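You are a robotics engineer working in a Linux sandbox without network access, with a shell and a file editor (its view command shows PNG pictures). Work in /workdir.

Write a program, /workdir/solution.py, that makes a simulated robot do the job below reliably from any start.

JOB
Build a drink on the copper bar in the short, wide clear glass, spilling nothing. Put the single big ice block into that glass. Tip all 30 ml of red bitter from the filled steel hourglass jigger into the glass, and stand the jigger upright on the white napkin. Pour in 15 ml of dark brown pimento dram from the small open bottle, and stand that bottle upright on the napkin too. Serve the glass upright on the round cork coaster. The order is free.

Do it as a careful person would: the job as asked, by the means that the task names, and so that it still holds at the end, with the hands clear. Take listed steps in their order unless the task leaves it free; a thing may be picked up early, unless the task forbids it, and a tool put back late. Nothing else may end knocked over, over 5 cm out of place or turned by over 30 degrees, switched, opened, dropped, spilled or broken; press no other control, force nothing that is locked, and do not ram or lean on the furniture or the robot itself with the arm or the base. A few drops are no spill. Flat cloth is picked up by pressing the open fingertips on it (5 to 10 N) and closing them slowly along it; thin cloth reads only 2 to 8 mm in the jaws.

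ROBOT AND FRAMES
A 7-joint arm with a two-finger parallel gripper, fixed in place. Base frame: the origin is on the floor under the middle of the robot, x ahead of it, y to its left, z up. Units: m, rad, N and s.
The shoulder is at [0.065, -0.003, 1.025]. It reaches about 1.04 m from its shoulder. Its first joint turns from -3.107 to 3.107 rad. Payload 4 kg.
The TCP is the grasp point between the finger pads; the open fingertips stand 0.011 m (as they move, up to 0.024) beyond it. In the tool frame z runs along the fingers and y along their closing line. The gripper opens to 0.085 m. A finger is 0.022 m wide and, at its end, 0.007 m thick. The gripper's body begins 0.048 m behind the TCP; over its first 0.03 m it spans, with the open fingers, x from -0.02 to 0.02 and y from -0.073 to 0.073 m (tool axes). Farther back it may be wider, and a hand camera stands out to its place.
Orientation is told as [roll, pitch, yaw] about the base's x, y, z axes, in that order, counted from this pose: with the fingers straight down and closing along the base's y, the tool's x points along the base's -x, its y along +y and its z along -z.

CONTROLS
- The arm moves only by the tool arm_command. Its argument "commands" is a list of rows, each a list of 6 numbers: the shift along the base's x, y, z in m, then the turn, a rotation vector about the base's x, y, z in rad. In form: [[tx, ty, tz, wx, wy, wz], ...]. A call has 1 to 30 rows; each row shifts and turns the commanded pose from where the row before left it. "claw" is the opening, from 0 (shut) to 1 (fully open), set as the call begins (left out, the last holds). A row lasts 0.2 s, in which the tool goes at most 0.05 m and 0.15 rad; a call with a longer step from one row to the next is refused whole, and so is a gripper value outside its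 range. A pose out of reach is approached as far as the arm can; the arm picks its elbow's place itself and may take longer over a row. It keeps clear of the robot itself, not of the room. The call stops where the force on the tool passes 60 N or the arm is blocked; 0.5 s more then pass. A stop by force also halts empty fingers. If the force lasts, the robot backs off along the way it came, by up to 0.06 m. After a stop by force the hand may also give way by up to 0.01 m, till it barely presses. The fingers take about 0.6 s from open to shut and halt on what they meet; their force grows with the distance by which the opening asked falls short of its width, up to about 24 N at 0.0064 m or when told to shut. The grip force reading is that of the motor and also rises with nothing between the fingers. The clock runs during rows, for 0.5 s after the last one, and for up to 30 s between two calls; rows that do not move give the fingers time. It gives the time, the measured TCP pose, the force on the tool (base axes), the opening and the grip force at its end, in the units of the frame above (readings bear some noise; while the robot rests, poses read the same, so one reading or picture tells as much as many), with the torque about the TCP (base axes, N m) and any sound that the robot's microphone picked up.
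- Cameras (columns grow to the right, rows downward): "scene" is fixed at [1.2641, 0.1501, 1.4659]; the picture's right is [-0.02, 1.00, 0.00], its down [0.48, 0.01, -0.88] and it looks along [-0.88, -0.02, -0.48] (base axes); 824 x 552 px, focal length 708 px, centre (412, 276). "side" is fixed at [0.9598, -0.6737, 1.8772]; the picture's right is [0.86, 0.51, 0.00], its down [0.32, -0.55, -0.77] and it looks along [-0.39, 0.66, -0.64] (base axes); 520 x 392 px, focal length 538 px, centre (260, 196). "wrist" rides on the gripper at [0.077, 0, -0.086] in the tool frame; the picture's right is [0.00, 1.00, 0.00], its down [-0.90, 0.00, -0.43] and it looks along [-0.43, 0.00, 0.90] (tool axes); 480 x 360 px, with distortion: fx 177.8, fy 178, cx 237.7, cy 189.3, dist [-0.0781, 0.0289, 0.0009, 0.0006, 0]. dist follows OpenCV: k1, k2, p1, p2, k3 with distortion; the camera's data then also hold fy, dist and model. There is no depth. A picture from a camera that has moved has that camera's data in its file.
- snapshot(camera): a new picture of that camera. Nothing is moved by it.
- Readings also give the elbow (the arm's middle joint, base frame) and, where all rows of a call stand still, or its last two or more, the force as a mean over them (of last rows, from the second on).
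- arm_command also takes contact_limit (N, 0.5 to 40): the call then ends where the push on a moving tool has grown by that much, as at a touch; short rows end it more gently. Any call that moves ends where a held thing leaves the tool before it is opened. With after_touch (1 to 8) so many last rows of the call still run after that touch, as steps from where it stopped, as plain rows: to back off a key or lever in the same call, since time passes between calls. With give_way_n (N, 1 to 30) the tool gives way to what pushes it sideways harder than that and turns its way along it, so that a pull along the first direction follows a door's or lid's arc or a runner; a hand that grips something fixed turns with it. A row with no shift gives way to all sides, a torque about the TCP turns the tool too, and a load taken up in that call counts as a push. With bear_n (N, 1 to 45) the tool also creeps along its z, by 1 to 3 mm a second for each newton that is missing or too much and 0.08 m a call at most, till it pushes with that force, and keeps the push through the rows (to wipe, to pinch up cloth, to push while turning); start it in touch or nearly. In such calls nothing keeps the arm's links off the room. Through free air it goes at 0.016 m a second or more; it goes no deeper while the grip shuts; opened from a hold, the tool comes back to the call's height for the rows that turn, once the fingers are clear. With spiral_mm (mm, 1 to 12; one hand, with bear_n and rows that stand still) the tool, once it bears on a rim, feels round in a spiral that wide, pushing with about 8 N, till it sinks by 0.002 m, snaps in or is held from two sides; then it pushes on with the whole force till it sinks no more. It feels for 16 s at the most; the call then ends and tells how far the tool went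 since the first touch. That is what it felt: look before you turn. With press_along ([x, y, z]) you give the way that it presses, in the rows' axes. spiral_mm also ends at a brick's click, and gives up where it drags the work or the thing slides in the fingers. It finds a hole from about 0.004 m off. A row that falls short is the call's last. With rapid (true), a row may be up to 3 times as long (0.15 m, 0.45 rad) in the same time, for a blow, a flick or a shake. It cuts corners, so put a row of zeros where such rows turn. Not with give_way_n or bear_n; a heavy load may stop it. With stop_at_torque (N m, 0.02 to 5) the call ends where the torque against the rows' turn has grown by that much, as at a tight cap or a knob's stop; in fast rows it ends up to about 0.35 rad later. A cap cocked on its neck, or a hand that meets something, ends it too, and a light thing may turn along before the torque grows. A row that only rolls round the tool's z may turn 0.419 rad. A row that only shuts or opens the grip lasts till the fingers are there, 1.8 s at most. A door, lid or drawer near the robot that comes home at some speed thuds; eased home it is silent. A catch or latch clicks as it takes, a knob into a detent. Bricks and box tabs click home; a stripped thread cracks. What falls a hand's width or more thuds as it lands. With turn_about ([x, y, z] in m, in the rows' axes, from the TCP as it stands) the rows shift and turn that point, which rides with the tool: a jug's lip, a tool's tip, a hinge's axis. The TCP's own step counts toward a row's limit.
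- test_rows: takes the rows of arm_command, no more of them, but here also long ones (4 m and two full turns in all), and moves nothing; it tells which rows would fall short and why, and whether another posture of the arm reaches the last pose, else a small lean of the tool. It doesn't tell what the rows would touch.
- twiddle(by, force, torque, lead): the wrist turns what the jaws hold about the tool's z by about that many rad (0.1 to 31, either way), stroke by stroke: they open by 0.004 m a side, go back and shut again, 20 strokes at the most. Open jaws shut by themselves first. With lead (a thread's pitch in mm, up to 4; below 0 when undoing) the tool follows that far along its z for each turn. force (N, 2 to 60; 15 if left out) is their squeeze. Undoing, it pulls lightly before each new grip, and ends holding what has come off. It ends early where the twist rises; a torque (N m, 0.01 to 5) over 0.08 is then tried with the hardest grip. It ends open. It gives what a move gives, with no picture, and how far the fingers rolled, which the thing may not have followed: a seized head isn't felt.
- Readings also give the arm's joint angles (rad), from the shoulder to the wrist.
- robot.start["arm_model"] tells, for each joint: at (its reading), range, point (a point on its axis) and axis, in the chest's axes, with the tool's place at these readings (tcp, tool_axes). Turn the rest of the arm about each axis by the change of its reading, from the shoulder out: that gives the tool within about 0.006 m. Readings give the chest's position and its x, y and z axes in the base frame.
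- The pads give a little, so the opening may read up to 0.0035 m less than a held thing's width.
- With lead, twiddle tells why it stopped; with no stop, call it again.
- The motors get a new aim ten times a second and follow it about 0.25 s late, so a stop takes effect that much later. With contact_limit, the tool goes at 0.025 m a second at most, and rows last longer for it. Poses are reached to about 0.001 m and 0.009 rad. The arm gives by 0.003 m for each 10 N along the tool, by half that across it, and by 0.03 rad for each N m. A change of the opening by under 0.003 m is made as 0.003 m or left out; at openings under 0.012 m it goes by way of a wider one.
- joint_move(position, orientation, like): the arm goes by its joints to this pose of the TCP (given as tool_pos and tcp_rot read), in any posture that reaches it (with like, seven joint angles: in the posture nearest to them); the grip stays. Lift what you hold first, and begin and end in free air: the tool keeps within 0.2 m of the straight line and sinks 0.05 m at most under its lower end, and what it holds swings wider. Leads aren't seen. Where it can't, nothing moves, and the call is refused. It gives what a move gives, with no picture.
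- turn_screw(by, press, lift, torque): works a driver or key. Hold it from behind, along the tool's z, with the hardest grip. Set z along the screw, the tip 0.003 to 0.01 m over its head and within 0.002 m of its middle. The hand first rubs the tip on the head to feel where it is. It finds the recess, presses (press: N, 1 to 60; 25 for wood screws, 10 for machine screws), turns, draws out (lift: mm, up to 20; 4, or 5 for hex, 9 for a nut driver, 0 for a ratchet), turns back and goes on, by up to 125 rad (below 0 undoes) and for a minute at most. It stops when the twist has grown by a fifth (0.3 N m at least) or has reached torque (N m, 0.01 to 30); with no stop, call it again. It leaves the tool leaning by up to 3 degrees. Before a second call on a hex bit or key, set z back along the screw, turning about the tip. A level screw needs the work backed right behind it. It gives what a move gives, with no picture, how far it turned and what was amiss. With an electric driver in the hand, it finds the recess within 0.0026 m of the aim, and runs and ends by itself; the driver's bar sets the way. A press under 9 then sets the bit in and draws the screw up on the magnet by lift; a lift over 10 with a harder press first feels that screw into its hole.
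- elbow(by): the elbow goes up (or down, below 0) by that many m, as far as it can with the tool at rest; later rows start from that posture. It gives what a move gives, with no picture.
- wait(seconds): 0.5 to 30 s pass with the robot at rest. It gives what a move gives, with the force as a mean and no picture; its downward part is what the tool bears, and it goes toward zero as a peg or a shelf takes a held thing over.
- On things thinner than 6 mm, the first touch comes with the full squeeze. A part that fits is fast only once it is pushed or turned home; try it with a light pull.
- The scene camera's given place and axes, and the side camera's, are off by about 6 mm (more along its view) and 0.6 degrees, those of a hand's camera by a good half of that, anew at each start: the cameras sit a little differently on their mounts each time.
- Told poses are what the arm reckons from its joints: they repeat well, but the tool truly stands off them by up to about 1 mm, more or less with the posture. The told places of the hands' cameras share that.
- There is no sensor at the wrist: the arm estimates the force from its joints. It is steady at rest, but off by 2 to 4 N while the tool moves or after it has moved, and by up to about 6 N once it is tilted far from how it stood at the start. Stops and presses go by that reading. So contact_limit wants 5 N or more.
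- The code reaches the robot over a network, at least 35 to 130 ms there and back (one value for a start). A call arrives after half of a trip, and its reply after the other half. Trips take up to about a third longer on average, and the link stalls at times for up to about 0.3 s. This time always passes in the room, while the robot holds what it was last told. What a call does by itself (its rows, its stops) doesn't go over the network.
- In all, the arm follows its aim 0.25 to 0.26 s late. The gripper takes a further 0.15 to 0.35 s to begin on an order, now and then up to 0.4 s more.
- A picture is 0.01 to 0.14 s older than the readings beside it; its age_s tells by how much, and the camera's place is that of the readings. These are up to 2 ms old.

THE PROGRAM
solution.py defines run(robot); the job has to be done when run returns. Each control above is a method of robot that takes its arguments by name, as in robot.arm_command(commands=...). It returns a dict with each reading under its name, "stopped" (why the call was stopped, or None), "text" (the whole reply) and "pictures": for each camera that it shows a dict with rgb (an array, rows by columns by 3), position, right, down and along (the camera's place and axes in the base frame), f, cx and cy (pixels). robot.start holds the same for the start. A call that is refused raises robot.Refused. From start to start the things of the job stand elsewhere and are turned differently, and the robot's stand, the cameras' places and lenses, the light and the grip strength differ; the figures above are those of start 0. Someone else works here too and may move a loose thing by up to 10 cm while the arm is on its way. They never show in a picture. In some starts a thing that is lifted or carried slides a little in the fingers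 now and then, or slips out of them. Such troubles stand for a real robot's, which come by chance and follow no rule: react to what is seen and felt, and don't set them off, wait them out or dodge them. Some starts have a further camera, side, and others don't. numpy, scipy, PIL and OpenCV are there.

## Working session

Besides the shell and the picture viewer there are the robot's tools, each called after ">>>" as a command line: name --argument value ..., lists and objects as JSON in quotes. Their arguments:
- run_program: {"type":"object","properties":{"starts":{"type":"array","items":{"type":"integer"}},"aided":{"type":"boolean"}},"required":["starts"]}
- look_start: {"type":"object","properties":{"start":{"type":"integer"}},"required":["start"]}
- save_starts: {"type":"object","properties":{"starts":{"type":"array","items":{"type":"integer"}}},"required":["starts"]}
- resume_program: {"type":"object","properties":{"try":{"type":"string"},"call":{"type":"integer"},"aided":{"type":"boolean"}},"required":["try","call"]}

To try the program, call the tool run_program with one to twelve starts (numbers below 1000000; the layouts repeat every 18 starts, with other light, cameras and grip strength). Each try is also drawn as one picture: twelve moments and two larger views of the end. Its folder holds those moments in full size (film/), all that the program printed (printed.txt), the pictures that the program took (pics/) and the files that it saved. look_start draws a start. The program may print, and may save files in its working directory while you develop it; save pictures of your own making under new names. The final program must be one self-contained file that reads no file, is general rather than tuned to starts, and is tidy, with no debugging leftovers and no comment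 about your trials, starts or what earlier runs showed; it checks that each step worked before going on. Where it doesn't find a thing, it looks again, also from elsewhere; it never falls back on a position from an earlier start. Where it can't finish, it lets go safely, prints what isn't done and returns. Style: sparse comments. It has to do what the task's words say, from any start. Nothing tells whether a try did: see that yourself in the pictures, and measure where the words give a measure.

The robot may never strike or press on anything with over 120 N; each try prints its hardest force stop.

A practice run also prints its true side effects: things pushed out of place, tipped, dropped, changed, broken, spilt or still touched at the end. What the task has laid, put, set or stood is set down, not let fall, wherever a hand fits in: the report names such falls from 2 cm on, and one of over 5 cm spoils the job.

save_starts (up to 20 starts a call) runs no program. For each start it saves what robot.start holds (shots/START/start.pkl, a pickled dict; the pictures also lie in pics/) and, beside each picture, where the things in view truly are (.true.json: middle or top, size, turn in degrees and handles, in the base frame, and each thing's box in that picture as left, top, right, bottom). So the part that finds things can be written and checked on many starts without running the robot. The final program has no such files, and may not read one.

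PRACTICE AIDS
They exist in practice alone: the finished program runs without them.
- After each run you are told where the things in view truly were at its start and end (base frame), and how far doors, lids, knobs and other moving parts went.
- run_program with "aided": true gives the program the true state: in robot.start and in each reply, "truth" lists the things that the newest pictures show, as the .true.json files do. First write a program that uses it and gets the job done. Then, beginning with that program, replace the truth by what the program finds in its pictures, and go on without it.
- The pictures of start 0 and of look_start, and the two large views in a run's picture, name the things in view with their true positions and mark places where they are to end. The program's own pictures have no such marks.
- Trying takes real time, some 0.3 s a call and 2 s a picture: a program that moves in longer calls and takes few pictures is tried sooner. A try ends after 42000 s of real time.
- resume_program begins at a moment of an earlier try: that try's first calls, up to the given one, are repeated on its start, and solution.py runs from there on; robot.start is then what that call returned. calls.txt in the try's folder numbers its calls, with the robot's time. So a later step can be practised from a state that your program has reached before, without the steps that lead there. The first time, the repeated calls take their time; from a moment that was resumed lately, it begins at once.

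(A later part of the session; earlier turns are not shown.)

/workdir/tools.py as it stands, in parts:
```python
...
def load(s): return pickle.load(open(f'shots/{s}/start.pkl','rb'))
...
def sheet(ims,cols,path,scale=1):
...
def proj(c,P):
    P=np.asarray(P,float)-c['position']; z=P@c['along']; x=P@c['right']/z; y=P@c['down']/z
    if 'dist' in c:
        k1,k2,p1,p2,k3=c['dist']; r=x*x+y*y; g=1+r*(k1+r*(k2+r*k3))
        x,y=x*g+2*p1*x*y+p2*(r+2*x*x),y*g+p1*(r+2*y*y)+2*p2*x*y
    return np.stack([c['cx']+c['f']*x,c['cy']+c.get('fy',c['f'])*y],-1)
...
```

>>> run_program --starts '[72,90,108,126,144,162,180,198,216,234,252,270]' --aided true

```text
start 72: the program ran to its end; ended at 110 s after 117 calls; force stops 0; side effects: rocks glass tipped; spilled 19 ml or g; rocks glass is still touched; something was spilt; picture: runs/017_start72/film.png
truly, at the start (base frame, m): ice block middle [0.704, 0.167, 0.976], turned -93.0 degrees; rocks glass top [0.421, 0.162, 0.957], turned 90.0 degrees; jigger middle [0.375, 0.298, 1.006], turned 153.0 degrees; rocks glass middle [0.421, 0.162, 0.986], turned 90.0 degrees; folded napkin middle [0.627, 0.427, 0.948], turned -83.0 degrees; pimento dram bottle middle [0.489, -0.184, 1.04], turned 33.0 degrees; coaster middle [0.52, 0.02, 0.948], turned 166.0 degrees; medium shaker tin middle [0.325, 0.457, 1.03], turned 90.0 degrees; shaker lid middle [0.434, 0.478, 1.082], turned 90.0 degrees; cobbler shaker middle [0.435, 0.478, 0.998], turned 90.0 degrees; cut mixing glass middle [0.325, 0.554, 1.013], turned 90.0 degrees; large shaker tin middle [0.403, 0.58, 1.034], turned 90.0 degrees; salt tube cap middle [0.365, 0.647, 1.026], turned 90.0 degrees; dropper cap middle [0.415, 0.641, 1.005],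 turned 90.0 degrees; salt tube middle [0.365, 0.647, 0.989], turned 90.0 degrees; dropper cap middle [0.455, 0.644, 1.005], turned 110.0 degrees
truly, at the end (base frame, m): ice block middle [0.704, 0.167, 0.976], turned -93.0 degrees; rocks glass top [0.722, 0.136, 1.326], turned -168.0 degrees; jigger middle [0.375, 0.298, 1.006], turned 153.0 degrees; rocks glass middle [0.709, 0.114, 1.311], turned -168.0 degrees; folded napkin middle [0.627, 0.427, 0.948], turned -83.0 degrees; pimento dram bottle middle [0.489, -0.185, 1.04], turned 32.0 degrees; coaster middle [0.52, 0.02, 0.948], turned 166.0 degrees; cocktail strainer middle [0.68, 0.029, 0.952], turned 102.0 degrees; vermouth bottle stopper middle [0.85, 0.45, 1.266], turned 90.0 degrees; ice tongs middle [0.84, 0.246, 0.957], turned 90.0 degrees; ice cube middle [0.65, -0.163, 0.962], turned 87.0 degrees; mixing tin middle [0.378, 0.046, 1.009], turned 90.0 degrees; vermouth bottle middle [0.85, 0.45, 1.106], turned 90.0 degrees
truly, parts that move: torch igniter slides from 0 (shut) to 4 (open) mm: -0 at the start, -0 to -0 on the way, -0 at the end; torch gas knob turns from 0 (shut) to 90 (open) degrees: 0 at the start, 0 to 0 on the way, 0 at the end

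start 90: the program ran to its end; ended at 104 s after 107 calls; force stops 0; side effects: rocks glass tipped; spilled 21 ml or g; rocks glass is still touched; something was spilt; picture: runs/017_start90/film.png
truly, at the start (base frame, m): ice block middle [0.704, 0.167, 0.976], turned -93.0 degrees; rocks glass top [0.421, 0.162, 0.957], turned 90.0 degrees; jigger middle [0.375, 0.298, 1.006], turned 153.0 degrees; rocks glass middle [0.421, 0.162, 0.986], turned 90.0 degrees; folded napkin middle [0.627, 0.427, 0.948], turned -83.0 degrees; pimento dram bottle middle [0.489, -0.184, 1.04], turned 33.0 degrees; coaster middle [0.52, 0.02, 0.948], turned 166.0 degrees; medium shaker tin middle [0.325, 0.457, 1.03], turned 90.0 degrees; shaker lid middle [0.434, 0.478, 1.082], turned 90.0 degrees; mixing tin middle [0.378, 0.046, 1.009], turned 90.0 degrees; cobbler shaker middle [0.435, 0.478, 0.998], turned 90.0 degrees; cut mixing glass middle [0.325, 0.554, 1.013], turned 90.0 degrees; large shaker tin middle [0.404, 0.58, 1.034], turned 90.0 degrees
truly, at the end (base frame, m): ice block middle [0.704, 0.167, 0.976], turned -93.0 degrees; rocks glass top [0.721, 0.135, 1.325], turned -169.0 degrees; jigger middle [0.375, 0.298, 1.006], turned 153.0 degrees; rocks glass middle [0.709, 0.114, 1.309], turned -169.0 degrees; folded napkin middle [0.627, 0.427, 0.948], turned -83.0 degrees; pimento dram bottle middle [0.489, -0.185, 1.04], turned 33.0 degrees; coaster middle [0.52, 0.02, 0.948], turned 166.0 degrees; cocktail strainer middle [0.68, 0.029, 0.952], turned 102.0 degrees; vermouth bottle stopper middle [0.85, 0.45, 1.266], turned 90.0 degrees; ice tongs middle [0.84, 0.246, 0.957], turned 90.0 degrees; ice cube middle [0.65, -0.163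, 0.962], turned 87.0 degrees; ice cube middle [0.691, -0.186, 0.962], turned 28.0 degrees; mixing tin middle [0.378, 0.046, 1.009], turned 90.0 degrees; vermouth bottle middle [0.85, 0.45, 1.106], turned 90.0 degrees
truly, parts that move: torch gas knob turns from 0 (shut) to 90 (open) degrees: 0 at the start, 0 to 0 on the way, 0 at the end

start 108: the program ran to its end; ended at 91 s after 55 calls; force stops 0; side effects: rocks glass tipped; rocks glass is still touched; picture: runs/017_start108/film.png
truly, at the start (base frame, m): ice block middle [0.704, 0.167, 0.976], turned -93.0 degrees; jigger middle [0.375, 0.298, 1.006], turned 153.0 degrees; rocks glass middle [0.421, 0.162, 0.986], turned 90.0 degrees; folded napkin middle [0.627, 0.427, 0.948], turned -83.0 degrees; pimento dram bottle middle [0.489, -0.184, 1.04], turned 33.0 degrees; coaster middle [0.52, 0.02, 0.948], turned 166.0 degrees; mixing tin middle [0.378, 0.046, 1.009], turned 90.0 degrees; tall jigger middle [0.342, -0.302, 1.013], turned 90.0 degrees; torch gas knob middle [0.315, -0.374, 1.076], turned to 0.0 degrees (shut 0.0, open 90.0); torch igniter middle [0.315, -0.388, 1.104], slid to -0.0 (shut 0.0, open 0.004); wide jigger middle [0.356, -0.36, 1.005], turned 90.0 degrees; ice cube middle [0.609, -0.186, 0.962], turned 158.0 degrees; red bitter bottle cap middle [0.49, -0.45, 1.235], turned 102.0 degrees; ice cube middle [0.609, -0.233, 0.962], turned -153.0 degrees; bar torch middle [0.315, -0.44, 1.025], turned 90.0 degrees; ice cube middle [0.65, -0.163, 0.962], turned 87.0 degrees
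truly, at the end (base frame, m): ice block middle [0.704, 0.167, 0.976], turned -93.0 degrees; rocks glass top [0.72, 0.134, 1.325], turned -168.0 degrees; jigger middle [0.375, 0.298, 1.006], turned 153.0 degrees; rocks glass middle [0.708, 0.112, 1.31], turned -168.0 degrees; folded napkin middle [0.627, 0.427, 0.948], turned -83.0 degrees; pimento dram bottle middle [0.49, -0.184, 1.04], turned 33.0 degrees; coaster middle [0.52, 0.02, 0.948], turned 166.0 degrees; cocktail strainer middle [0.68, 0.029, 0.952], turned 102.0 degrees; vermouth bottle stopper middle [0.85, 0.45, 1.266], turned 90.0 degrees; ice tongs middle [0.84, 0.246, 0.957], turned 90.0 degrees; ice cube middle [0.691, -0.186, 0.962], turned 28.0 degrees; mixing tin middle [0.378, 0.046, 1.009], turned 90.0 degrees; vermouth bottle middle [0.85, 0.45, 1.106], turned 90.0 degrees
truly, parts that move: torch gas knob turns from 0 (shut) to 90 (open) degrees: 0 at the start, 0 to 0 on the way, 0 at the end; torch igniter slides from 0 (shut) to 4 (open) mm: -0 at the start, -0 to -0 on the way, -0 at the end

start 126: the program ran to its end; ended at 107 s after 97 calls; force stops 0; side effects: rocks glass tipped; spilled 8 ml or g; rocks glass is still touched; something was spilt; picture: runs/017_start126/film.png
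truly, at the start (base frame, m): ice block middle [0.704, 0.167, 0.976], turned -93.0 degrees; rocks glass top [0.421, 0.162, 0.957], turned 90.0 degrees; jigger middle [0.375, 0.298, 1.006], turned 153.0 degrees; rocks glass middle [0.421, 0.162, 0.986], turned 90.0 degrees; folded napkin middle [0.627, 0.427, 0.948], turned -83.0 degrees; pimento dram bottle middle [0.489, -0.184, 1.04], turned 33.0 degrees; coaster middle [0.52, 0.02, 0.948], turned 166.0 degrees; mixing tin middle [0.378, 0.046, 1.009], turned 90.0 degrees; tall jigger middle [0.342, -0.302, 1.013], turned 90.0 degrees; ice cube middle [0.609, -0.186, 0.962], turned 158.0 degrees; cocktail strainer middle [0.68, 0.029, 0.952], turned 102.0 degrees; ice cube middle [0.609, -0.233, 0.962], turned -153.0 degrees; wide jigger middle [0.356, -0.36, 1.005], turned 90.0 degrees; ice tub middle [0.65, -0.21, 0.976], turned 90.0 degrees
truly, at the end (base frame, m): ice block middle [0.704, 0.167, 0.976], turned -93.0 degrees; rocks glass top [0.721, 0.136, 1.324], turned -168.0 degrees; jigger middle [0.375, 0.298, 1.006], turned 153.0 degrees; rocks glass middle [0.708, 0.114, 1.309], turned -168.0 degrees; folded napkin middle [0.627, 0.427, 0.948], turned -83.0 degrees; pimento dram bottle middle [0.49, -0.185, 1.04], turned 30.0 degrees; coaster middle [0.52, 0.02, 0.948], turned 166.0 degrees; cocktail strainer middle [0.68, 0.029, 0.952], turned 102.0 degrees; vermouth bottle stopper middle [0.85, 0.45, 1.266], turned 90.0 degrees; ice tongs middle [0.84, 0.246, 0.957], turned 90.0 degrees; ice cube middle [0.691, -0.186, 0.962], turned 28.0 degrees; mixing tin middle [0.378, 0.046, 1.009], turned 90.0 degrees; vermouth bottle middle [0.85, 0.45, 1.106], turned 90.0 degrees
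truly, parts that move: torch gas knob turns from 0 (shut) to 90 (open) degrees: 0 at the start, 0 to 0 on the way, 0 at the end

start 144: the program ran to its end; ended at 124 s after 139 calls; force stops 0; side effects: rocks glass tipped; spilled 17 ml or g; rocks glass is still touched; something was spilt; picture: runs/017_start144/film.png
truly, at the start (base frame, m): ice block middle [0.704, 0.167, 0.976], turned -93.0 degrees; rocks glass top [0.421, 0.162, 0.957], turned 90.0 degrees; jigger middle [0.375, 0.298, 1.006], turned 153.0 degrees; rocks glass middle [0.421, 0.162, 0.986], turned 90.0 degrees; folded napkin middle [0.627, 0.427, 0.948], turned -83.0 degrees; pimento dram bottle middle [0.489, -0.184, 1.04], turned 33.0 degrees; coaster middle [0.52, 0.02, 0.948], turned 166.0 degrees; mixing tin middle [0.378, 0.046, 1.009], turned 90.0 degrees; tall jigger middle [0.342, -0.302, 1.013], turned 90.0 degrees; cocktail strainer middle [0.68, 0.029, 0.952], turned 102.0 degrees; ice cube middle [0.609, -0.186, 0.962], turned 158.0 degrees; ice cube middle [0.65, -0.163, 0.962], turned 87.0 degrees
truly, at the end (base frame, m): ice block middle [0.704, 0.167, 0.976], turned -93.0 degrees; rocks glass top [0.721, 0.136, 1.325], turned -177.0 degrees; jigger middle [0.375, 0.298, 1.006], turned 153.0 degrees; rocks glass middle [0.708, 0.114, 1.309], turned -177.0 degrees; folded napkin middle [0.627, 0.427, 0.948], turned -83.0 degrees; pimento dram bottle middle [0.49, -0.184, 1.04], turned 33.0 degrees; coaster middle [0.52, 0.02, 0.948], turned 166.0 degrees; cocktail strainer middle [0.68, 0.029, 0.952], turned 102.0 degrees; vermouth bottle stopper middle [0.85, 0.45, 1.266], turned 90.0 degrees; ice tongs middle [0.84, 0.246, 0.957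], turned 90.0 degrees; ice cube middle [0.65, -0.163, 0.962], turned 87.0 degrees; mixing tin middle [0.378, 0.046, 1.009], turned 90.0 degrees; ice cube middle [0.691, -0.186, 0.962], turned 28.0 degrees; vermouth bottle middle [0.85, 0.45, 1.106], turned 90.0 degrees
truly, parts that move: torch igniter slides from 0 (shut) to 4 (open) mm: -0 at the start, -0 to -0 on the way, -0 at the end; torch gas knob turns from 0 (shut) to 90 (open) degrees: 0 at the start, 0 to 0 on the way, 0 at the end

start 162: the program ran to its end; ended at 118 s after 107 calls; force stops 0; side effects: rocks glass tipped; spilled 18 ml or g; rocks glass is still touched; something was spilt; picture: runs/017_start162/film.png
truly, at the start (base frame, m): ice block middle [0.704, 0.167, 0.976], turned -93.0 degrees; rocks glass top [0.421, 0.162, 0.957], turned 90.0 degrees; jigger middle [0.375, 0.298, 1.006], turned 153.0 degrees; rocks glass middle [0.421, 0.162, 0.986], turned 90.0 degrees; folded napkin middle [0.627, 0.427, 0.948], turned -83.0 degrees; pimento dram bottle middle [0.489, -0.184, 1.04], turned 33.0 degrees; coaster middle [0.52, 0.02, 0.948], turned 166.0 degrees; mixing tin middle [0.378, 0.046, 1.009], turned 90.0 degrees; tall jigger middle [0.342, -0.302, 1.013], turned 90.0 degrees; torch igniter middle [0.315, -0.388, 1.104], slid to -0.0 (shut 0.0, open 0.004); torch gas knob middle [0.315, -0.374, 1.076], turned to 0.0 degrees (shut 0.0, open 90.0); wide jigger middle [0.356, -0.36, 1.005], turned 90.0 degrees; red bitter bottle cap middle [0.49, -0.45, 1.235], turned 102.0 degrees; bar torch middle [0.315, -0.44, 1.025], turned 90.0 degrees; ice cube middle [0.609, -0.186, 0.962], turned 158.0 degrees; ice cube middle [0.609, -0.233, 0.962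], turned -153.0 degrees
truly, at the end (base frame, m): ice block middle [0.704, 0.167, 0.976], turned -93.0 degrees; rocks glass top [0.721, 0.136, 1.325], turned -170.0 degrees; jigger middle [0.375, 0.298, 1.006], turned 153.0 degrees; rocks glass middle [0.709, 0.114, 1.309], turned -170.0 degrees; folded napkin middle [0.627, 0.427, 0.948], turned -83.0 degrees; pimento dram bottle middle [0.494, -0.183, 1.04], turned 29.0 degrees; coaster middle [0.52, 0.02, 0.948], turned 166.0 degrees; cocktail strainer middle [0.68, 0.029, 0.952], turned 102.0 degrees; vermouth bottle stopper middle [0.85, 0.45, 1.266], turned 90.0 degrees; ice tongs middle [0.84, 0.246, 0.957], turned 90.0 degrees; ice cube middle [0.65, -0.163, 0.962], turned 87.0 degrees; ice cube middle [0.691, -0.186, 0.962], turned 28.0 degrees; mixing tin middle [0.378, 0.046, 1.009], turned 90.0 degrees; vermouth bottle middle [0.85, 0.45, 1.106], turned 90.0 degrees
truly, parts that move: torch igniter slides from 0 (shut) to 4 (open) mm: -0 at the start, -0 to -0 on the way, -0 at the end; torch gas knob turns from 0 (shut) to 90 (open) degrees: 0 at the start, 0 to 0 on the way, 0 at the end

start 180: the program ran to its end; ended at 108 s after 117 calls; force stops 0; side effects: rocks glass tipped; spilled 19 ml or g; rocks glass is still touched; something was spilt; picture: runs/017_start180/film.png
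truly, at the start (base frame, m): ice block middle [0.704, 0.167, 0.976], turned -93.0 degrees; rocks glass top [0.421, 0.162, 0.957], turned 90.0 degrees; jigger middle [0.375, 0.298, 1.006], turned 153.0 degrees; rocks glass middle [0.421, 0.162, 0.986], turned 90.0 degrees; folded napkin middle [0.627, 0.427, 0.948], turned -83.0 degrees; pimento dram bottle middle [0.489, -0.184, 1.04], turned 33.0 degrees; coaster middle [0.52, 0.02, 0.948], turned 166.0 degrees; medium shaker tin middle [0.325, 0.457, 1.03], turned 90.0 degrees; shaker lid middle [0.434, 0.478, 1.082], turned 90.0 degrees; cobbler shaker middle [0.435, 0.478, 0.998], turned 90.0 degrees; cut mixing glass middle [0.325, 0.554, 1.013], turned 90.0 degrees; large shaker tin middle [0.403, 0.58, 1.034], turned 90.0 degrees; salt tube cap middle [0.365, 0.647, 1.026], turned 90.0 degrees; mixing tin middle [0.378, 0.046, 1.009], turned 90.0 degrees; dropper cap middle [0.415, 0.641, 1.005], turned 90.0 degrees; dropper cap middle [0.455, 0.644, 1.005], turned 110.0 degrees
truly, at the end (base frame, m): ice block middle [0.704, 0.167, 0.976], turned -93.0 degrees; rocks glass top [0.72, 0.137, 1.325], turned -168.0 degrees; jigger middle [0.375, 0.298, 1.006], turned 153.0 degrees; rocks glass middle [0.708, 0.115, 1.309], turned -168.0 degrees; folded napkin middle [0.627, 0.427, 0.948], turned -83.0 degrees; pimento dram bottle middle [0.49, -0.184, 1.04], turned 33.0 degrees; coaster middle [0.52, 0.02, 0.948], turned 166.0 degrees; cocktail strainer middle [0.68, 0.029, 0.952], turned 102.0 degrees; vermouth bottle stopper middle [0.85, 0.45, 1.266], turned 90.0 degrees; ice tongs middle [0.84, 0.246, 0.957], turned 90.0 degrees; ice cube middle [0.65, -0.163, 0.962], turned 87.0 degrees; mixing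 tin middle [0.378, 0.046, 1.009], turned 90.0 degrees; ice cube middle [0.691, -0.186, 0.962], turned 28.0 degrees; vermouth bottle middle [0.85, 0.45, 1.106], turned 90.0 degrees
truly, parts that move: torch igniter slides from 0 (shut) to 4 (open) mm: -0 at the start, -0 to -0 on the way, -0 at the end; torch gas knob turns from 0 (shut) to 90 (open) degrees: 0 at the start, 0 to 0 on the way, 0 at the end

start 198: the program ran to its end; ended at 124 s after 143 calls; force stops 0; side effects: rocks glass tipped; rocks glass is still touched; picture: runs/017_start198/film.png
truly, at the start (base frame, m): ice block middle [0.704, 0.167, 0.976], turned -93.0 degrees; rocks glass top [0.421, 0.162, 0.957], turned 90.0 degrees; jigger middle [0.375, 0.298, 1.006], turned 153.0 degrees; rocks glass middle [0.421, 0.162, 0.986], turned 90.0 degrees; folded napkin middle [0.627, 0.427, 0.948], turned -83.0 degrees; pimento dram bottle middle [0.489, -0.184, 1.04], turned 33.0 degrees; coaster middle [0.52, 0.02, 0.948], turned 166.0 degrees; mixing tin middle [0.378, 0.046, 1.009], turned 90.0 degrees; medium shaker tin middle [0.325, 0.457, 1.03], turned 90.0 degrees; shaker lid middle [0.434, 0.478, 1.082], turned 90.0 degrees; cobbler shaker middle [0.435, 0.478, 0.998], turned 90.0 degrees; cut mixing glass middle [0.325, 0.554, 1.013], turned 90.0 degrees; large shaker tin middle [0.403, 0.58, 1.034], turned 90.0 degrees
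truly, at the end (base frame, m): ice block middle [0.704, 0.167, 0.976], turned -93.0 degrees; rocks glass top [0.721, 0.136, 1.326], turned -168.0 degrees; jigger middle [0.375, 0.298, 1.006], turned 153.0 degrees; rocks glass middle [0.708, 0.114, 1.31], turned -168.0 degrees; folded napkin middle [0.627, 0.427, 0.948], turned -83.0 degrees; pimento dram bottle middle [0.49, -0.184, 1.04], turned 33.0 degrees; coaster middle [0.52, 0.02, 0.948], turned 166.0 degrees; cocktail strainer middle [0.68, 0.029, 0.952], turned 102.0 degrees; vermouth bottle stopper middle [0.85, 0.45, 1.266], turned 90.0 degrees; ice tongs middle [0.84, 0.246, 0.957], turned 90.0 degrees; mixing tin middle [0.378, 0.046, 1.009], turned 90.0 degrees; vermouth bottle middle [0.85, 0.45, 1.106], turned 90.0 degrees
truly, parts that move: torch gas knob turns from 0 (shut) to 90 (open) degrees: 0 at the start, 0 to 0 on the way, 0 at the end

start 216: the program ran to its end; ended at 100 s after 91 calls; force stops 0; side effects: rocks glass tipped; rocks glass is still touched; picture: runs/017_start216/film.png
truly, at the start (base frame, m): ice block middle [0.704, 0.167, 0.976], turned -93.0 degrees; rocks glass top [0.421, 0.162, 0.957], turned 90.0 degrees; jigger middle [0.375, 0.298, 1.006], turned 153.0 degrees; rocks glass middle [0.421, 0.162, 0.986], turned 90.0 degrees; folded napkin middle [0.627, 0.427, 0.948], turned -83.0 degrees; pimento dram bottle middle [0.489, -0.184, 1.04], turned 33.0 degrees; coaster middle [0.52, 0.02, 0.948], turned 166.0 degrees; mixing tin middle [0.378, 0.046, 1.009], turned 90.0 degrees; tall jigger middle [0.342, -0.302, 1.013], turned 90.0 degrees; cocktail strainer middle [0.68, 0.029, 0.952], turned 102.0 degrees; ice cube middle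 [0.609, -0.186, 0.962], turned 158.0 degrees; ice cube middle [0.65, -0.163, 0.962], turned 87.0 degrees
truly, at the end (base frame, m): ice block middle [0.704, 0.167, 0.976], turned -93.0 degrees; rocks glass top [0.72, 0.134, 1.325], turned -169.0 degrees; jigger middle [0.375, 0.298, 1.006], turned 153.0 degrees; rocks glass middle [0.708, 0.113, 1.309], turned -169.0 degrees; folded napkin middle [0.627, 0.427, 0.948], turned -83.0 degrees; pimento dram bottle middle [0.49, -0.184, 1.04], turned 33.0 degrees; coaster middle [0.52, 0.02, 0.948], turned 166.0 degrees; cocktail strainer middle [0.68, 0.029, 0.952], turned 102.0 degrees; ice tongs middle [0.84, 0.246, 0.957], turned 90.0 degrees; ice cube middle [0.65, -0.163, 0.962], turned 87.0 degrees; mixing tin middle [0.378, 0.046, 1.009], turned 90.0 degrees; vermouth bottle middle [0.85, 0.45, 1.106], turned 90.0 degrees
truly, parts that move: torch igniter slides from 0 (shut) to 4 (open) mm: -0 at the start, -0 to -0 on the way, -0 at the end; torch gas knob turns from 0 (shut) to 90 (open) degrees: 0 at the start, 0 to 0 on the way, 0 at the end

start 234: the program ran to its end; ended at 87 s after 79 calls; force stops 0; side effects: rocks glass tipped; spilled 20 ml or g; rocks glass is still touched; something was spilt; picture: runs/017_start234/film.png
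truly, at the start (base frame, m): ice block middle [0.704, 0.167, 0.976], turned -93.0 degrees; rocks glass top [0.421, 0.162, 0.957], turned 90.0 degrees; jigger middle [0.375, 0.298, 1.006], turned 153.0 degrees; rocks glass middle [0.421, 0.162, 0.986], turned 90.0 degrees; folded napkin middle [0.627, 0.427, 0.948], turned -83.0 degrees; pimento dram bottle middle [0.489, -0.184, 1.04], turned 33.0 degrees; coaster middle [0.52, 0.02, 0.948], turned 166.0 degrees; medium shaker tin middle [0.325, 0.457, 1.03], turned 90.0 degrees; shaker lid middle [0.434, 0.478, 1.082], turned 90.0 degrees; cut mixing glass middle [0.325, 0.554, 1.013], turned 90.0 degrees; cobbler shaker middle [0.435, 0.478, 0.998], turned 90.0 degrees; large shaker tin middle [0.404, 0.58, 1.034], turned 90.0 degrees; salt tube cap middle [0.365, 0.646, 1.026], turned 90.0 degrees; mixing tin middle [0.378, 0.046, 1.009], turned 90.0 degrees; salt tube middle [0.365, 0.646, 0.989], turned 90.0 degrees
truly, at the end (base frame, m): ice block middle [0.704, 0.167, 0.976], turned -93.0 degrees; rocks glass top [0.72, 0.136, 1.325], turned -168.0 degrees; jigger middle [0.375, 0.298, 1.006], turned 153.0 degrees; rocks glass middle [0.708, 0.114, 1.309], turned -168.0 degrees; folded napkin middle [0.627, 0.427, 0.948], turned -83.0 degrees; pimento dram bottle middle [0.489, -0.184, 1.04], turned 33.0 degrees; coaster middle [0.52, 0.02, 0.948], turned 166.0 degrees; cocktail strainer middle [0.68, 0.029, 0.952], turned 102.0 degrees; vermouth bottle stopper middle [0.85, 0.45, 1.266], turned 90.0 degrees; ice tongs middle [0.84, 0.246, 0.957], turned 90.0 degrees; ice cube middle [0.65, -0.163, 0.962], turned 87.0 degrees; mixing tin middle [0.378, 0.046, 1.009], turned 90.0 degrees; ice cube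 middle [0.691, -0.186, 0.962], turned 28.0 degrees; vermouth bottle middle [0.85, 0.45, 1.106], turned 90.0 degrees
truly, parts that move: torch gas knob turns from 0 (shut) to 90 (open) degrees: 0 at the start, 0 to 0 on the way, 0 at the end

start 252: the program ran to its end; ended at 115 s after 115 calls; force stops 0; side effects: rocks glass tipped; spilled 10 ml or g; rocks glass is still touched; something was spilt; picture: runs/017_start252/film.png
truly, at the start (base frame, m): ice block middle [0.704, 0.167, 0.976], turned -93.0 degrees; rocks glass top [0.421, 0.162, 0.957], turned 90.0 degrees; jigger middle [0.375, 0.298, 1.006], turned 153.0 degrees; rocks glass middle [0.421, 0.162, 0.986], turned 90.0 degrees; folded napkin middle [0.627, 0.427, 0.948], turned -83.0 degrees; pimento dram bottle middle [0.489, -0.184, 1.04], turned 33.0 degrees; coaster middle [0.52, 0.02, 0.948], turned 166.0 degrees; mixing tin middle [0.378, 0.046, 1.009], turned 90.0 degrees; tall jigger middle [0.342, -0.302, 1.013], turned 90.0 degrees; cocktail strainer middle [0.68, 0.029, 0.952], turned 102.0 degrees; ice cube middle [0.609, -0.186, 0.962], turned 158.0 degrees; ice cube middle [0.65, -0.163, 0.962], turned 87.0 degrees
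truly, at the end (base frame, m): ice block middle [0.704, 0.167, 0.976], turned -93.0 degrees; rocks glass top [0.722, 0.136, 1.324], turned -173.0 degrees; jigger middle [0.375, 0.298, 1.006], turned 153.0 degrees; rocks glass middle [0.709, 0.114, 1.309], turned -173.0 degrees; folded napkin middle [0.627, 0.427, 0.948], turned -83.0 degrees; pimento dram bottle middle [0.49, -0.184, 1.04], turned 33.0 degrees; coaster middle [0.52, 0.02, 0.948], turned 166.0 degrees; cocktail strainer middle [0.68, 0.029, 0.952], turned 102.0 degrees; vermouth bottle stopper middle [0.85, 0.45, 1.266], turned 90.0 degrees; ice tongs middle [0.84, 0.246, 0.957], turned 90.0 degrees; ice cube middle [0.65, -0.163, 0.962], turned 87.0 degrees; ice cube middle [0.691, -0.186, 0.962], turned 28.0 degrees; mixing tin middle [0.378, 0.046, 1.009], turned 90.0 degrees; vermouth bottle middle [0.85, 0.45, 1.106], turned 90.0 degrees
truly, parts that move: torch igniter slides from 0 (shut) to 4 (open) mm: -0 at the start, -0 to -0 on the way, -0 at the end; torch gas knob turns from 0 (shut) to 90 (open) degrees: 0 at the start, 0 to 0 on the way, 0 at the end

start 270: the program ran to its end; ended at 131 s after 143 calls; force stops 0; side effects: rocks glass tipped; spilled 24 ml or g; coaster d1 was pushed out of place; rocks glass is still touched; something was spilt; picture: runs/017_start270/film.png
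truly, at the start (base frame, m): ice block middle [0.704, 0.167, 0.976], turned -93.0 degrees; rocks glass top [0.421, 0.162, 0.957], turned 90.0 degrees; jigger middle [0.375, 0.298, 1.006], turned 153.0 degrees; rocks glass middle [0.421, 0.162, 0.986], turned 90.0 degrees; folded napkin middle [0.627, 0.427, 0.948], turned -83.0 degrees; pimento dram bottle middle [0.489, -0.184, 1.04], turned 33.0 degrees; coaster middle [0.52, 0.02, 0.948], turned 166.0 degrees; mixing tin middle [0.378, 0.046, 1.009], turned 90.0 degrees; medium shaker tin middle [0.325, 0.457, 1.03], turned 90.0 degrees; shaker lid middle [0.434, 0.478, 1.082], turned 90.0 degrees
truly, at the end (base frame, m): ice block middle [0.704, 0.167, 0.976], turned -93.0 degrees; rocks glass top [0.723, 0.137, 1.325], turned -177.0 degrees; jigger middle [0.375, 0.298, 1.006], turned 153.0 degrees; rocks glass middle [0.71, 0.115, 1.311], turned -177.0 degrees; folded napkin middle [0.627, 0.427, 0.948], turned -83.0 degrees; pimento dram bottle middle [0.491, -0.186, 1.04], turned 30.0 degrees; coaster middle [0.567, -0.111, 0.948], turned 173.0 degrees; cocktail strainer middle [0.68, 0.029, 0.952], turned 102.0 degrees; vermouth bottle stopper middle [0.85, 0.45, 1.266], turned 90.0 degrees; ice tongs middle [0.84, 0.246, 0.957], turned 90.0 degrees; ice cube middle [0.65, -0.163, 0.962], turned 87.0 degrees; mixing tin middle [0.378, 0.046, 1.009], turned 90.0 degrees; vermouth bottle middle [0.85, 0.45, 1.106], turned 90.0 degrees
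truly, parts that move: torch igniter slides from 0 (shut) to 4 (open) mm: -0 at the start, -0 to -0 on the way, -0 at the end; torch gas knob turns from 0 (shut) to 90 (open) degrees: 0 at the start, 0 to 0 on the way, 0 at the end
```

```bash
cd /workdir; for s in 72 90 108 126 144 162 180 198 216 234 252 270; do echo "== $s $(head -1 runs/017_start$s/log.txt) $(grep '^grip 0' runs/017_start$s/log.txt) $(tail -1 runs/017_start$s/log.txt)"; grep -E '^([0-9]+(\.[0-9])?|back|settled) [0-9.]+ [0-9]+ \[' runs/017_start$s/log.txt | sed -E 's/\[ */[/g' | awk '{printf "%s:%s ", $1, $9} END {print ""}' | tr -d '['; done; cut -c1-130 runs/017_start90/log.txt | sed -n 6,14p
```

```text
== 72 stop 1.05 grip 0.0752 43.7 109.7 3299.4389867782593 Fri Jan  1 10:43:35 2027
30:-0.7 64:-0.99 84:-0.64 85.0:-0.7 85.0:-0.67 86.0:-0.74 86.0:-0.68 87.0:-0.66 87.6:-0.9 87.6:-0.74 87.6:-0.68 88.2:-0.84 88.2:-0.78 88.2:-0.68 88.2:-0.7 88.8:-0.75 88.8:-0.51 89.4:-0.77 89.4:-0.81 89.4:-0.78 89.4:-0.96 89.4:-0.85 89.4:-0.89 89.4:-0.94 90.0:-0.98 90.0:-1.01 90.0:-0.91 90.6:-0.89 90.6:-0.83 90.6:-0.75 91.2:-0.91 91.2:-1.4 91.2:-1.54 91.2:-1.51 91.2:-1.82 back:-1.78 settled:-1.52 
== 90 stop 1.25 grip 0.0751 35.5 103.7 3310.3087215423584 Fri Jan  1 10:43:48 2027
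30:0.0792 64:-1.16 84:-0.92 85.0:-0.88 86.0:-0.84 87.0:0.0792 87.6:-0.89 87.6:-0.85 88.2:-0.82 88.8:-0.87 88.8:-0.86 89.4:-1.01 89.4:-0.97 89.4:-1.03 89.4:-1.01 89.4:-0.97 89.4:-0.91 90.0:-0.9 90.0:-1.18 90.0:-1. 90.0:-0.85 90.6:-0.96 90.6:-1.08 90.6:-1.29 90.6:-1.6 90.6:-1.57 90.6:-1.55 90.6:-1.67 90.6:-1.84 90.6:-2.08 back:-1.83 settled:-2. 
== 108 stop 0.25 grip 0.0752 28.9 91.2 641.1579575538635 Fri Jan  1 09:58:36 2027
30:0.0792 64:-1.22 84:-1.03 85.0:-1.4 back:-0.95 settled:-1.08 
== 126 stop 0.45 grip 0.0752 44.3 106.4 3108.6716742515564 Fri Jan  1 10:41:16 2027
30:-0.87 64:-0.98 84:-0.84 85.0:-0.8 86.0:0.0775 87.0:-0.73 87.6:-0.73 88.2:-0.75 88.8:-0.73 89.4:-0.88 89.4:-0.78 89.4:-0.79 89.4:-0.8 90.0:-0.83 90.0:-0.83 90.0:-0.81 90.6:-0.82 90.6:-0.85 90.6:-0.82 91.2:-0.95 91.2:-0.74 91.8:-0.74 92.4:-0.93 92.4:-0.86 92.4:-1.2 back:-0.78 settled:0.0775 
== 144 stop 0.65 grip 0.0753 28.5 123.7 3757.514288187027 Fri Jan  1 10:52:04 2027
30:-0.5 64:-0.74 84:0.0792 85.0:-0.75 86.0:-0.88 86.0:-0.76 87.0:-1.06 87.0:0.0792 87.6:-0.78 88.2:-0.54 88.8:-0.81 88.8:-0.7 88.8:-0.75 88.8:-0.75 89.4:-0.7 89.4:-0.72 89.4:-0.92 89.4:-0.62 90.0:-0.81 90.0:-0.75 90.0:-0.65 90.6:-0.81 90.6:-0.77 90.6:-0.7 90.6:-0.85 90.6:-0.83 90.6:-0.94 90.6:-0.83 90.6:-0.98 90.6:-0.76 90.6:-0.81 90.6:-0.72 91.2:-0.84 91.2:-0.78 91.2:-0.73 91.2:-0.79 91.8:-0.91 91.8:-0.74 91.8:-0.75 91.8:-1.05 91.8:-0.86 91.8:-1.25 91.8:-1.11 91.8:-1.02 91.8:-1.21 91.8:-1.47 back:-1.22 settled:0.0792 
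== 162 stop 0.85 grip 0.0751 22.4 117.6 3657.960416316986 Fri Jan  1 10:49:34 2027
30:-0.97 64:-0.85 84:-1.02 85.0:-0.8 86.0:-1.02 86.0:-0.98 86.0:-0.96 86.0:-0.74 87.0:-0.97 87.0:-0.83 87.0:-1.07 87.0:-1.04 87.0:-1.08 87.0:-1.13 87.6:-1.1 87.6:-1. 87.6:-1.24 87.6:-1.08 87.6:-1.03 87.6:-1.05 88.2:-1.19 88.2:-1.08 88.2:-1.1 88.2:-1.11 88.8:-0.92 88.8:-1.31 88.8:-1.23 88.8:-1.45 88.8:-1.53 88.8:-1.75 back:-1.62 settled:0.0785 
== 180 stop 1.05 grip 0.0752 36.4 108.2 3143.035837650299 Fri Jan  1 10:40:16 2027
30:-0.95 64:-1.03 84:-0.98 85.0:-0.95 86.0:-1.19 86.0:-1.12 86.0:-1.07 86.0:-1.21 86.0:-0.96 87.0:-1.08 87.0:-0.91 87.6:0.0792 87.6:0.0792 88.2:-1. 88.2:-1.03 88.2:-1.12 88.2:-0.95 88.8:-1.05 88.8:-1.19 88.8:-0.84 89.4:-1.26 89.4:-1.16 89.4:-1.09 89.4:-1.04 90.0:-1.05 90.0:-1.43 90.0:-1.27 90.0:-1.16 90.0:-1.17 90.6:-1.33 90.6:-1.31 90.6:-1.23 90.6:-1.71 90.6:-1.76 90.6:-1.94 back:-1.62 settled:-1.66 
== 198 stop 1.25 grip 0.0752 26.6 124.0 1934.7594592571259 Fri Jan  1 10:21:44 2027
30:-0.81 64:-1.02 84:-0.58 85.0:-0.74 85.0:-0.71 85.0:-0.89 85.0:-0.86 85.0:-0.63 85.0:-0.73 85.0:-0.56 86.0:-0.85 86.0:-0.83 86.0:-1. 86.0:-0.96 86.0:-0.85 86.0:-0.71 86.6:-0.61 86.6:-0.9 86.6:-0.76 86.6:-0.85 86.6:-0.89 86.6:-0.86 86.6:-0.72 87.2:-0.83 87.2:-1.05 87.2:-0.92 87.2:-0.82 87.2:-0.79 87.8:0.0792 87.8:0.0792 87.8:0.0792 87.8:0.0792 87.8:0.0792 87.8:0.0792 87.8:0.0792 87.8:0.0792 87.8:0.0792 87.8:0.0792 87.8:0.0792 87.8:0.0792 87.8:0.0792 87.8:0.0792 87.8:0.0792 88.4:-0.77 88.4:-0.8 88.4:-0.79 88.4:-0.81 89.0:-0.69 back:-0.93 settled:-1.07 
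== 216 stop 0.25 grip 0.0753 34.5 99.6 1785.0894265174866 Fri Jan  1 10:17:39 2027
30:-0.78 64:-1.03 84:-0.78 85.0:0.0792 86.0:-0.75 87.0:-0.65 87.6:-0.62 88.2:-0.77 88.2:-0.62 88.8:-0.71 88.8:-0.67 88.8:-0.56 89.4:0.0792 89.4:0.0792 89.4:0.0792 89.4:0.0792 89.4:0.0792 90.0:-0.49 90.6:-0.68 90.6:-0.67 90.6:-0.73 90.6:-0.79 back:-0.88 settled:-0.95 
== 234 stop 0.45 grip 0.0752 22.6 86.5 2106.9449343681335 Fri Jan  1 10:23:43 2027
30:-0.91 64:-1. 84:-1.14 85.0:-1.07 86.0:-1.18 86.0:-0.98 87.0:-1.03 87.6:-1.03 88.2:-1.21 88.2:-1.04 88.8:-1.01 89.4:-0.93 90.0:-0.99 90.6:-0.93 91.2:-1.03 91.2:-2.05 back:-1.91 settled:-1.61 
== 252 stop 0.65 grip 0.0752 22.6 115.3 3613.050822496414 Fri Jan  1 10:49:40 2027
30:-1.2 64:-1.52 84:-0.99 85.0:-1.2 85.0:-1.06 85.0:-1.13 85.0:-1.08 85.0:-1. 86.0:-1.15 86.0:-1.15 86.0:-1.07 86.0:-1.07 86.6:-1.21 86.6:-1.14 86.6:-1.19 86.6:-1.05 87.2:0.0792 87.8:-1.08 87.8:-1.15 87.8:-1.06 87.8:-1.24 87.8:-1.36 87.8:-1.07 87.8:-1.16 87.8:-1.32 87.8:-1.26 87.8:-1.21 87.8:-1.21 88.4:-1.3 88.4:-1.15 88.4:-1.51 88.4:-1.27 88.4:-1.11 88.4:-1.7 back:-1.42 settled:-1.32 
== 270 stop 0.85 grip 0.0752 24.4 130.9 3554.9422302246094 Fri Jan  1 10:47:08 2027
30:-1.54 64:-0.14 84:-0.25 85.0:-0.29 86.0:0.0785 86.0:-0.35 86.0:-0.29 87.0:-0.44 87.0:-0.36 87.0:-0.29 87.0:-0.31 87.6:-0.35 87.6:-0.46 87.6:-0.33 87.6:-0.39 87.6:-0.54 87.6:-0.29 87.6:-0.3 87.6:-0.31 88.2:-0.29 88.8:-0.31 88.8:-0.28 89.4:-0.29 90.0:-0.3 90.0:-0.29 90.6:-0.21 91.2:-0.52 91.2:-0.2 91.8:-0.29 91.8:-0.32 91.8:-0.28 91.8:-0.47 91.8:-0.3 91.8:-0.36 91.8:-0.29 92.4:-0.31 92.4:-0.37 92.4:-0.39 93.0:-0.55 93.0:-0.39 93.0:-0.48 93.0:-0.49 93.0:-0.45 93.0:-0.54 93.0:-0.53 93.0:-0.52 93.0:-0.5 93.6:0.0785 back:-0.62 settled:0.0785 
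jm t 26.0 [ 0.434 -0.198  1.222] err [-0.1 -0.5 -0.1 -0.6 -0.4 -3.6] F [-0.2, 0.7, 2.1] w 0.0852 0.0 q [-1.81 -0.01 -0.55  1.96 -1
grip 33.4 67 [26.2  0.3 -5.5] 0 0.0792 [-0.89 -1.55 -2.44] 1.0 None
30 36.5 75 [26.5  0.7 -6. ] 30 0.0792 [-1.06 -1.7  -2.59] 1.0 None
64 39.1 86 [26.6  0.9 -5.9] 64 0.0792 [-1.16 -1.71 -2.5 ] 0.99 None
84 41.7 242 [27.4  0.4 -5.7] 84 0.0792 [-0.92 -1.52 -2.45] 0.44 None
85.0 42.5 363 [26.3  0.5 -5.6] 85 0.0792 [-0.88 -1.47 -2.39] 0.4 None
86.0 43.3 491 [26.8  0.8 -5.3] 86 0.0792 [-0.84 -1.44 -2.36] 0.37 None
87.0 44.2 599 [26.4  0.6 -6. ] 87 0.0792 [-0.82 -1.42 -2.34] 0.34 None
87.6 45.0 687 [27.   0.6 -5.2] 88 0.0792 [-0.89 -1.49 -2.42] 0.32 None
```

```bash
cd /workdir; cat > /tmp/c.py <<'E'
import sys; sys.path.insert(0,'/workdir')
from tools import *
ims=[]
for s in (72,234):
    O=pickle.load(open(f'runs/017_start{s}/out.pkl','rb'))
    W=[o for o in O if o['cam']=='wrist']; tags=[o['tag'] for o in W]
    i0=tags.index(64); i1=tags.index('settled')
    for i in [i0,i0+2,i0+3,i1-6,i1-4,i1-3,i1-2,i1]:
        o=W[i]; im=o['rgb'][:200,20:340].copy(); cv2.putText(im,f'{s} {o["tag"]}',(5,190),0,0.6,(0,255,0),2); ims.append(im)
sheet(ims,4,'v/a.png',1.25)
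E
python /tmp/c.py
```

```text
(no output)
```

View /workdir/v/a.png

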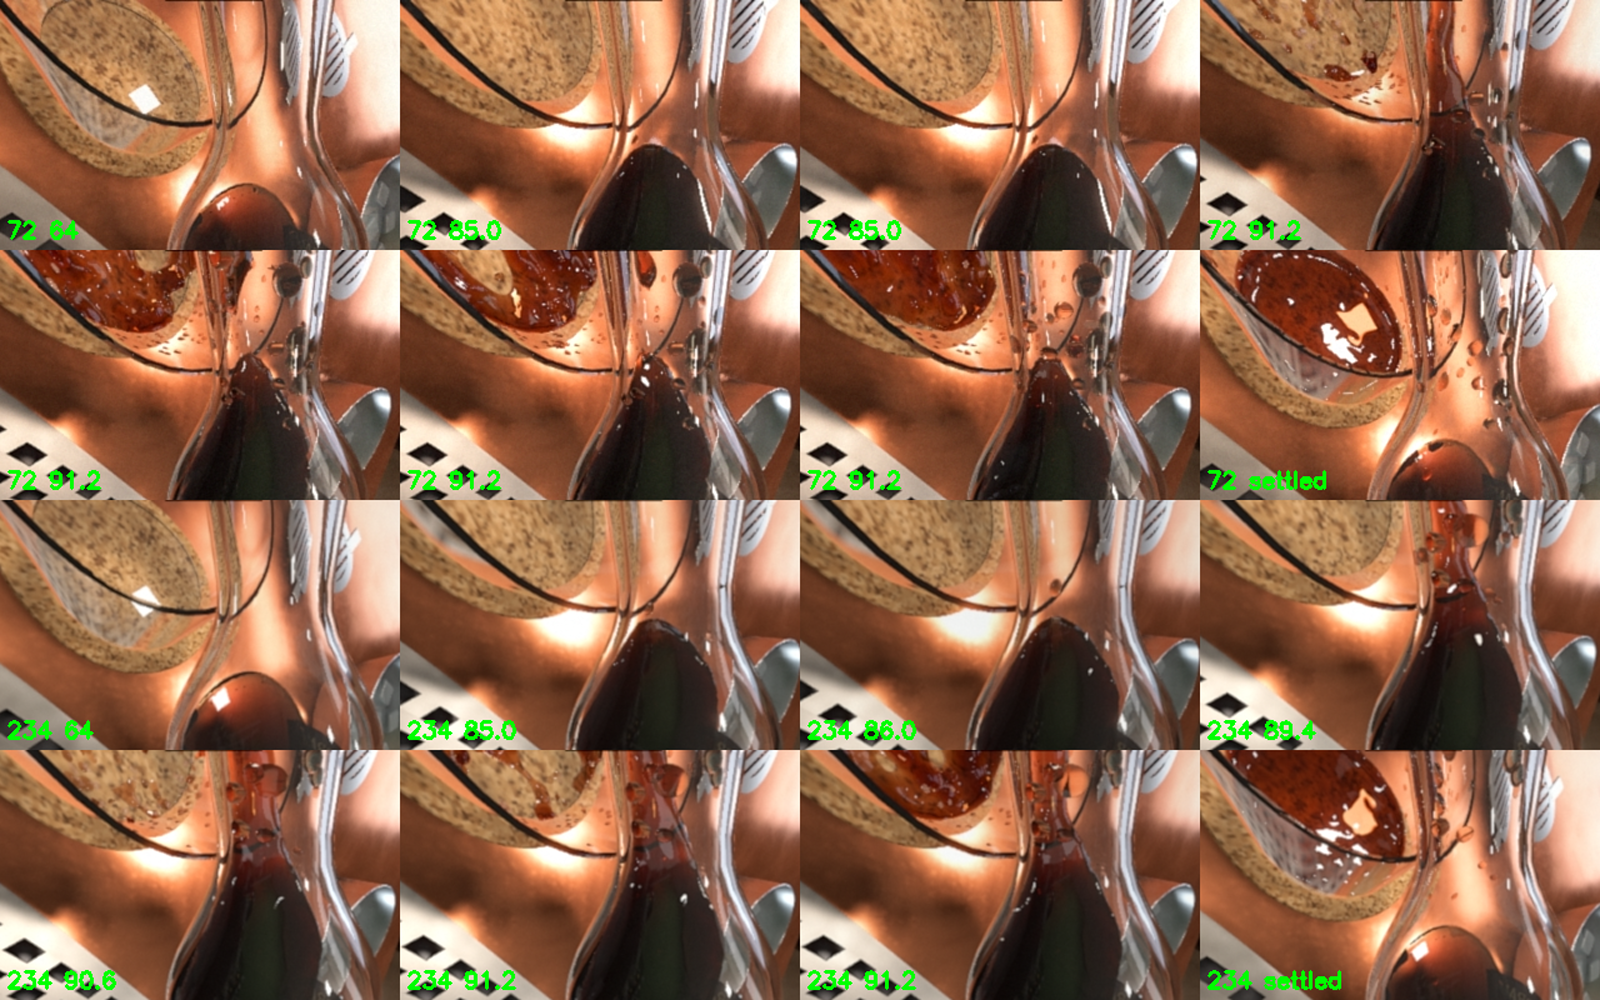

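```bash
cd /workdir; cat > /tmp/c.py <<'E'
import sys; sys.path.insert(0,'/workdir')
from tools import *
V={198:0,216:0,126:8,252:10,144:17,162:18,72:19,180:19,234:20,90:21,270:24}
ims=[];im2=[]
for s,v in V.items():
    O=pickle.load(open(f'runs/017_start{s}/out.pkl','rb'))
    W={o['tag']:o for o in O if o['cam']=='wrist'}
    o=W['settled']; im=o['rgb'][:150,20:240].copy(); cv2.putText(im,f'{s} {v}',(5,140),0,0.6,(0,255,0),2); ims.append(im)
    o=W['near']; g=np.r_[o['truth']['rocks glass']['centre'][:2],0.965]; u,w=proj(o,g).astype(int); im=cv2.resize(o['rgb'][w-50:w+50,u-73:u+74],(220,150),interpolation=cv2.INTER_CUBIC); im2.append(im)
sheet(ims[:6]+im2[:6]+ims[6:]+[ims[0]*0]+im2[6:],6,'v/a.png',1.2)
E
python /tmp/c.py
```

```text
(no output)
```

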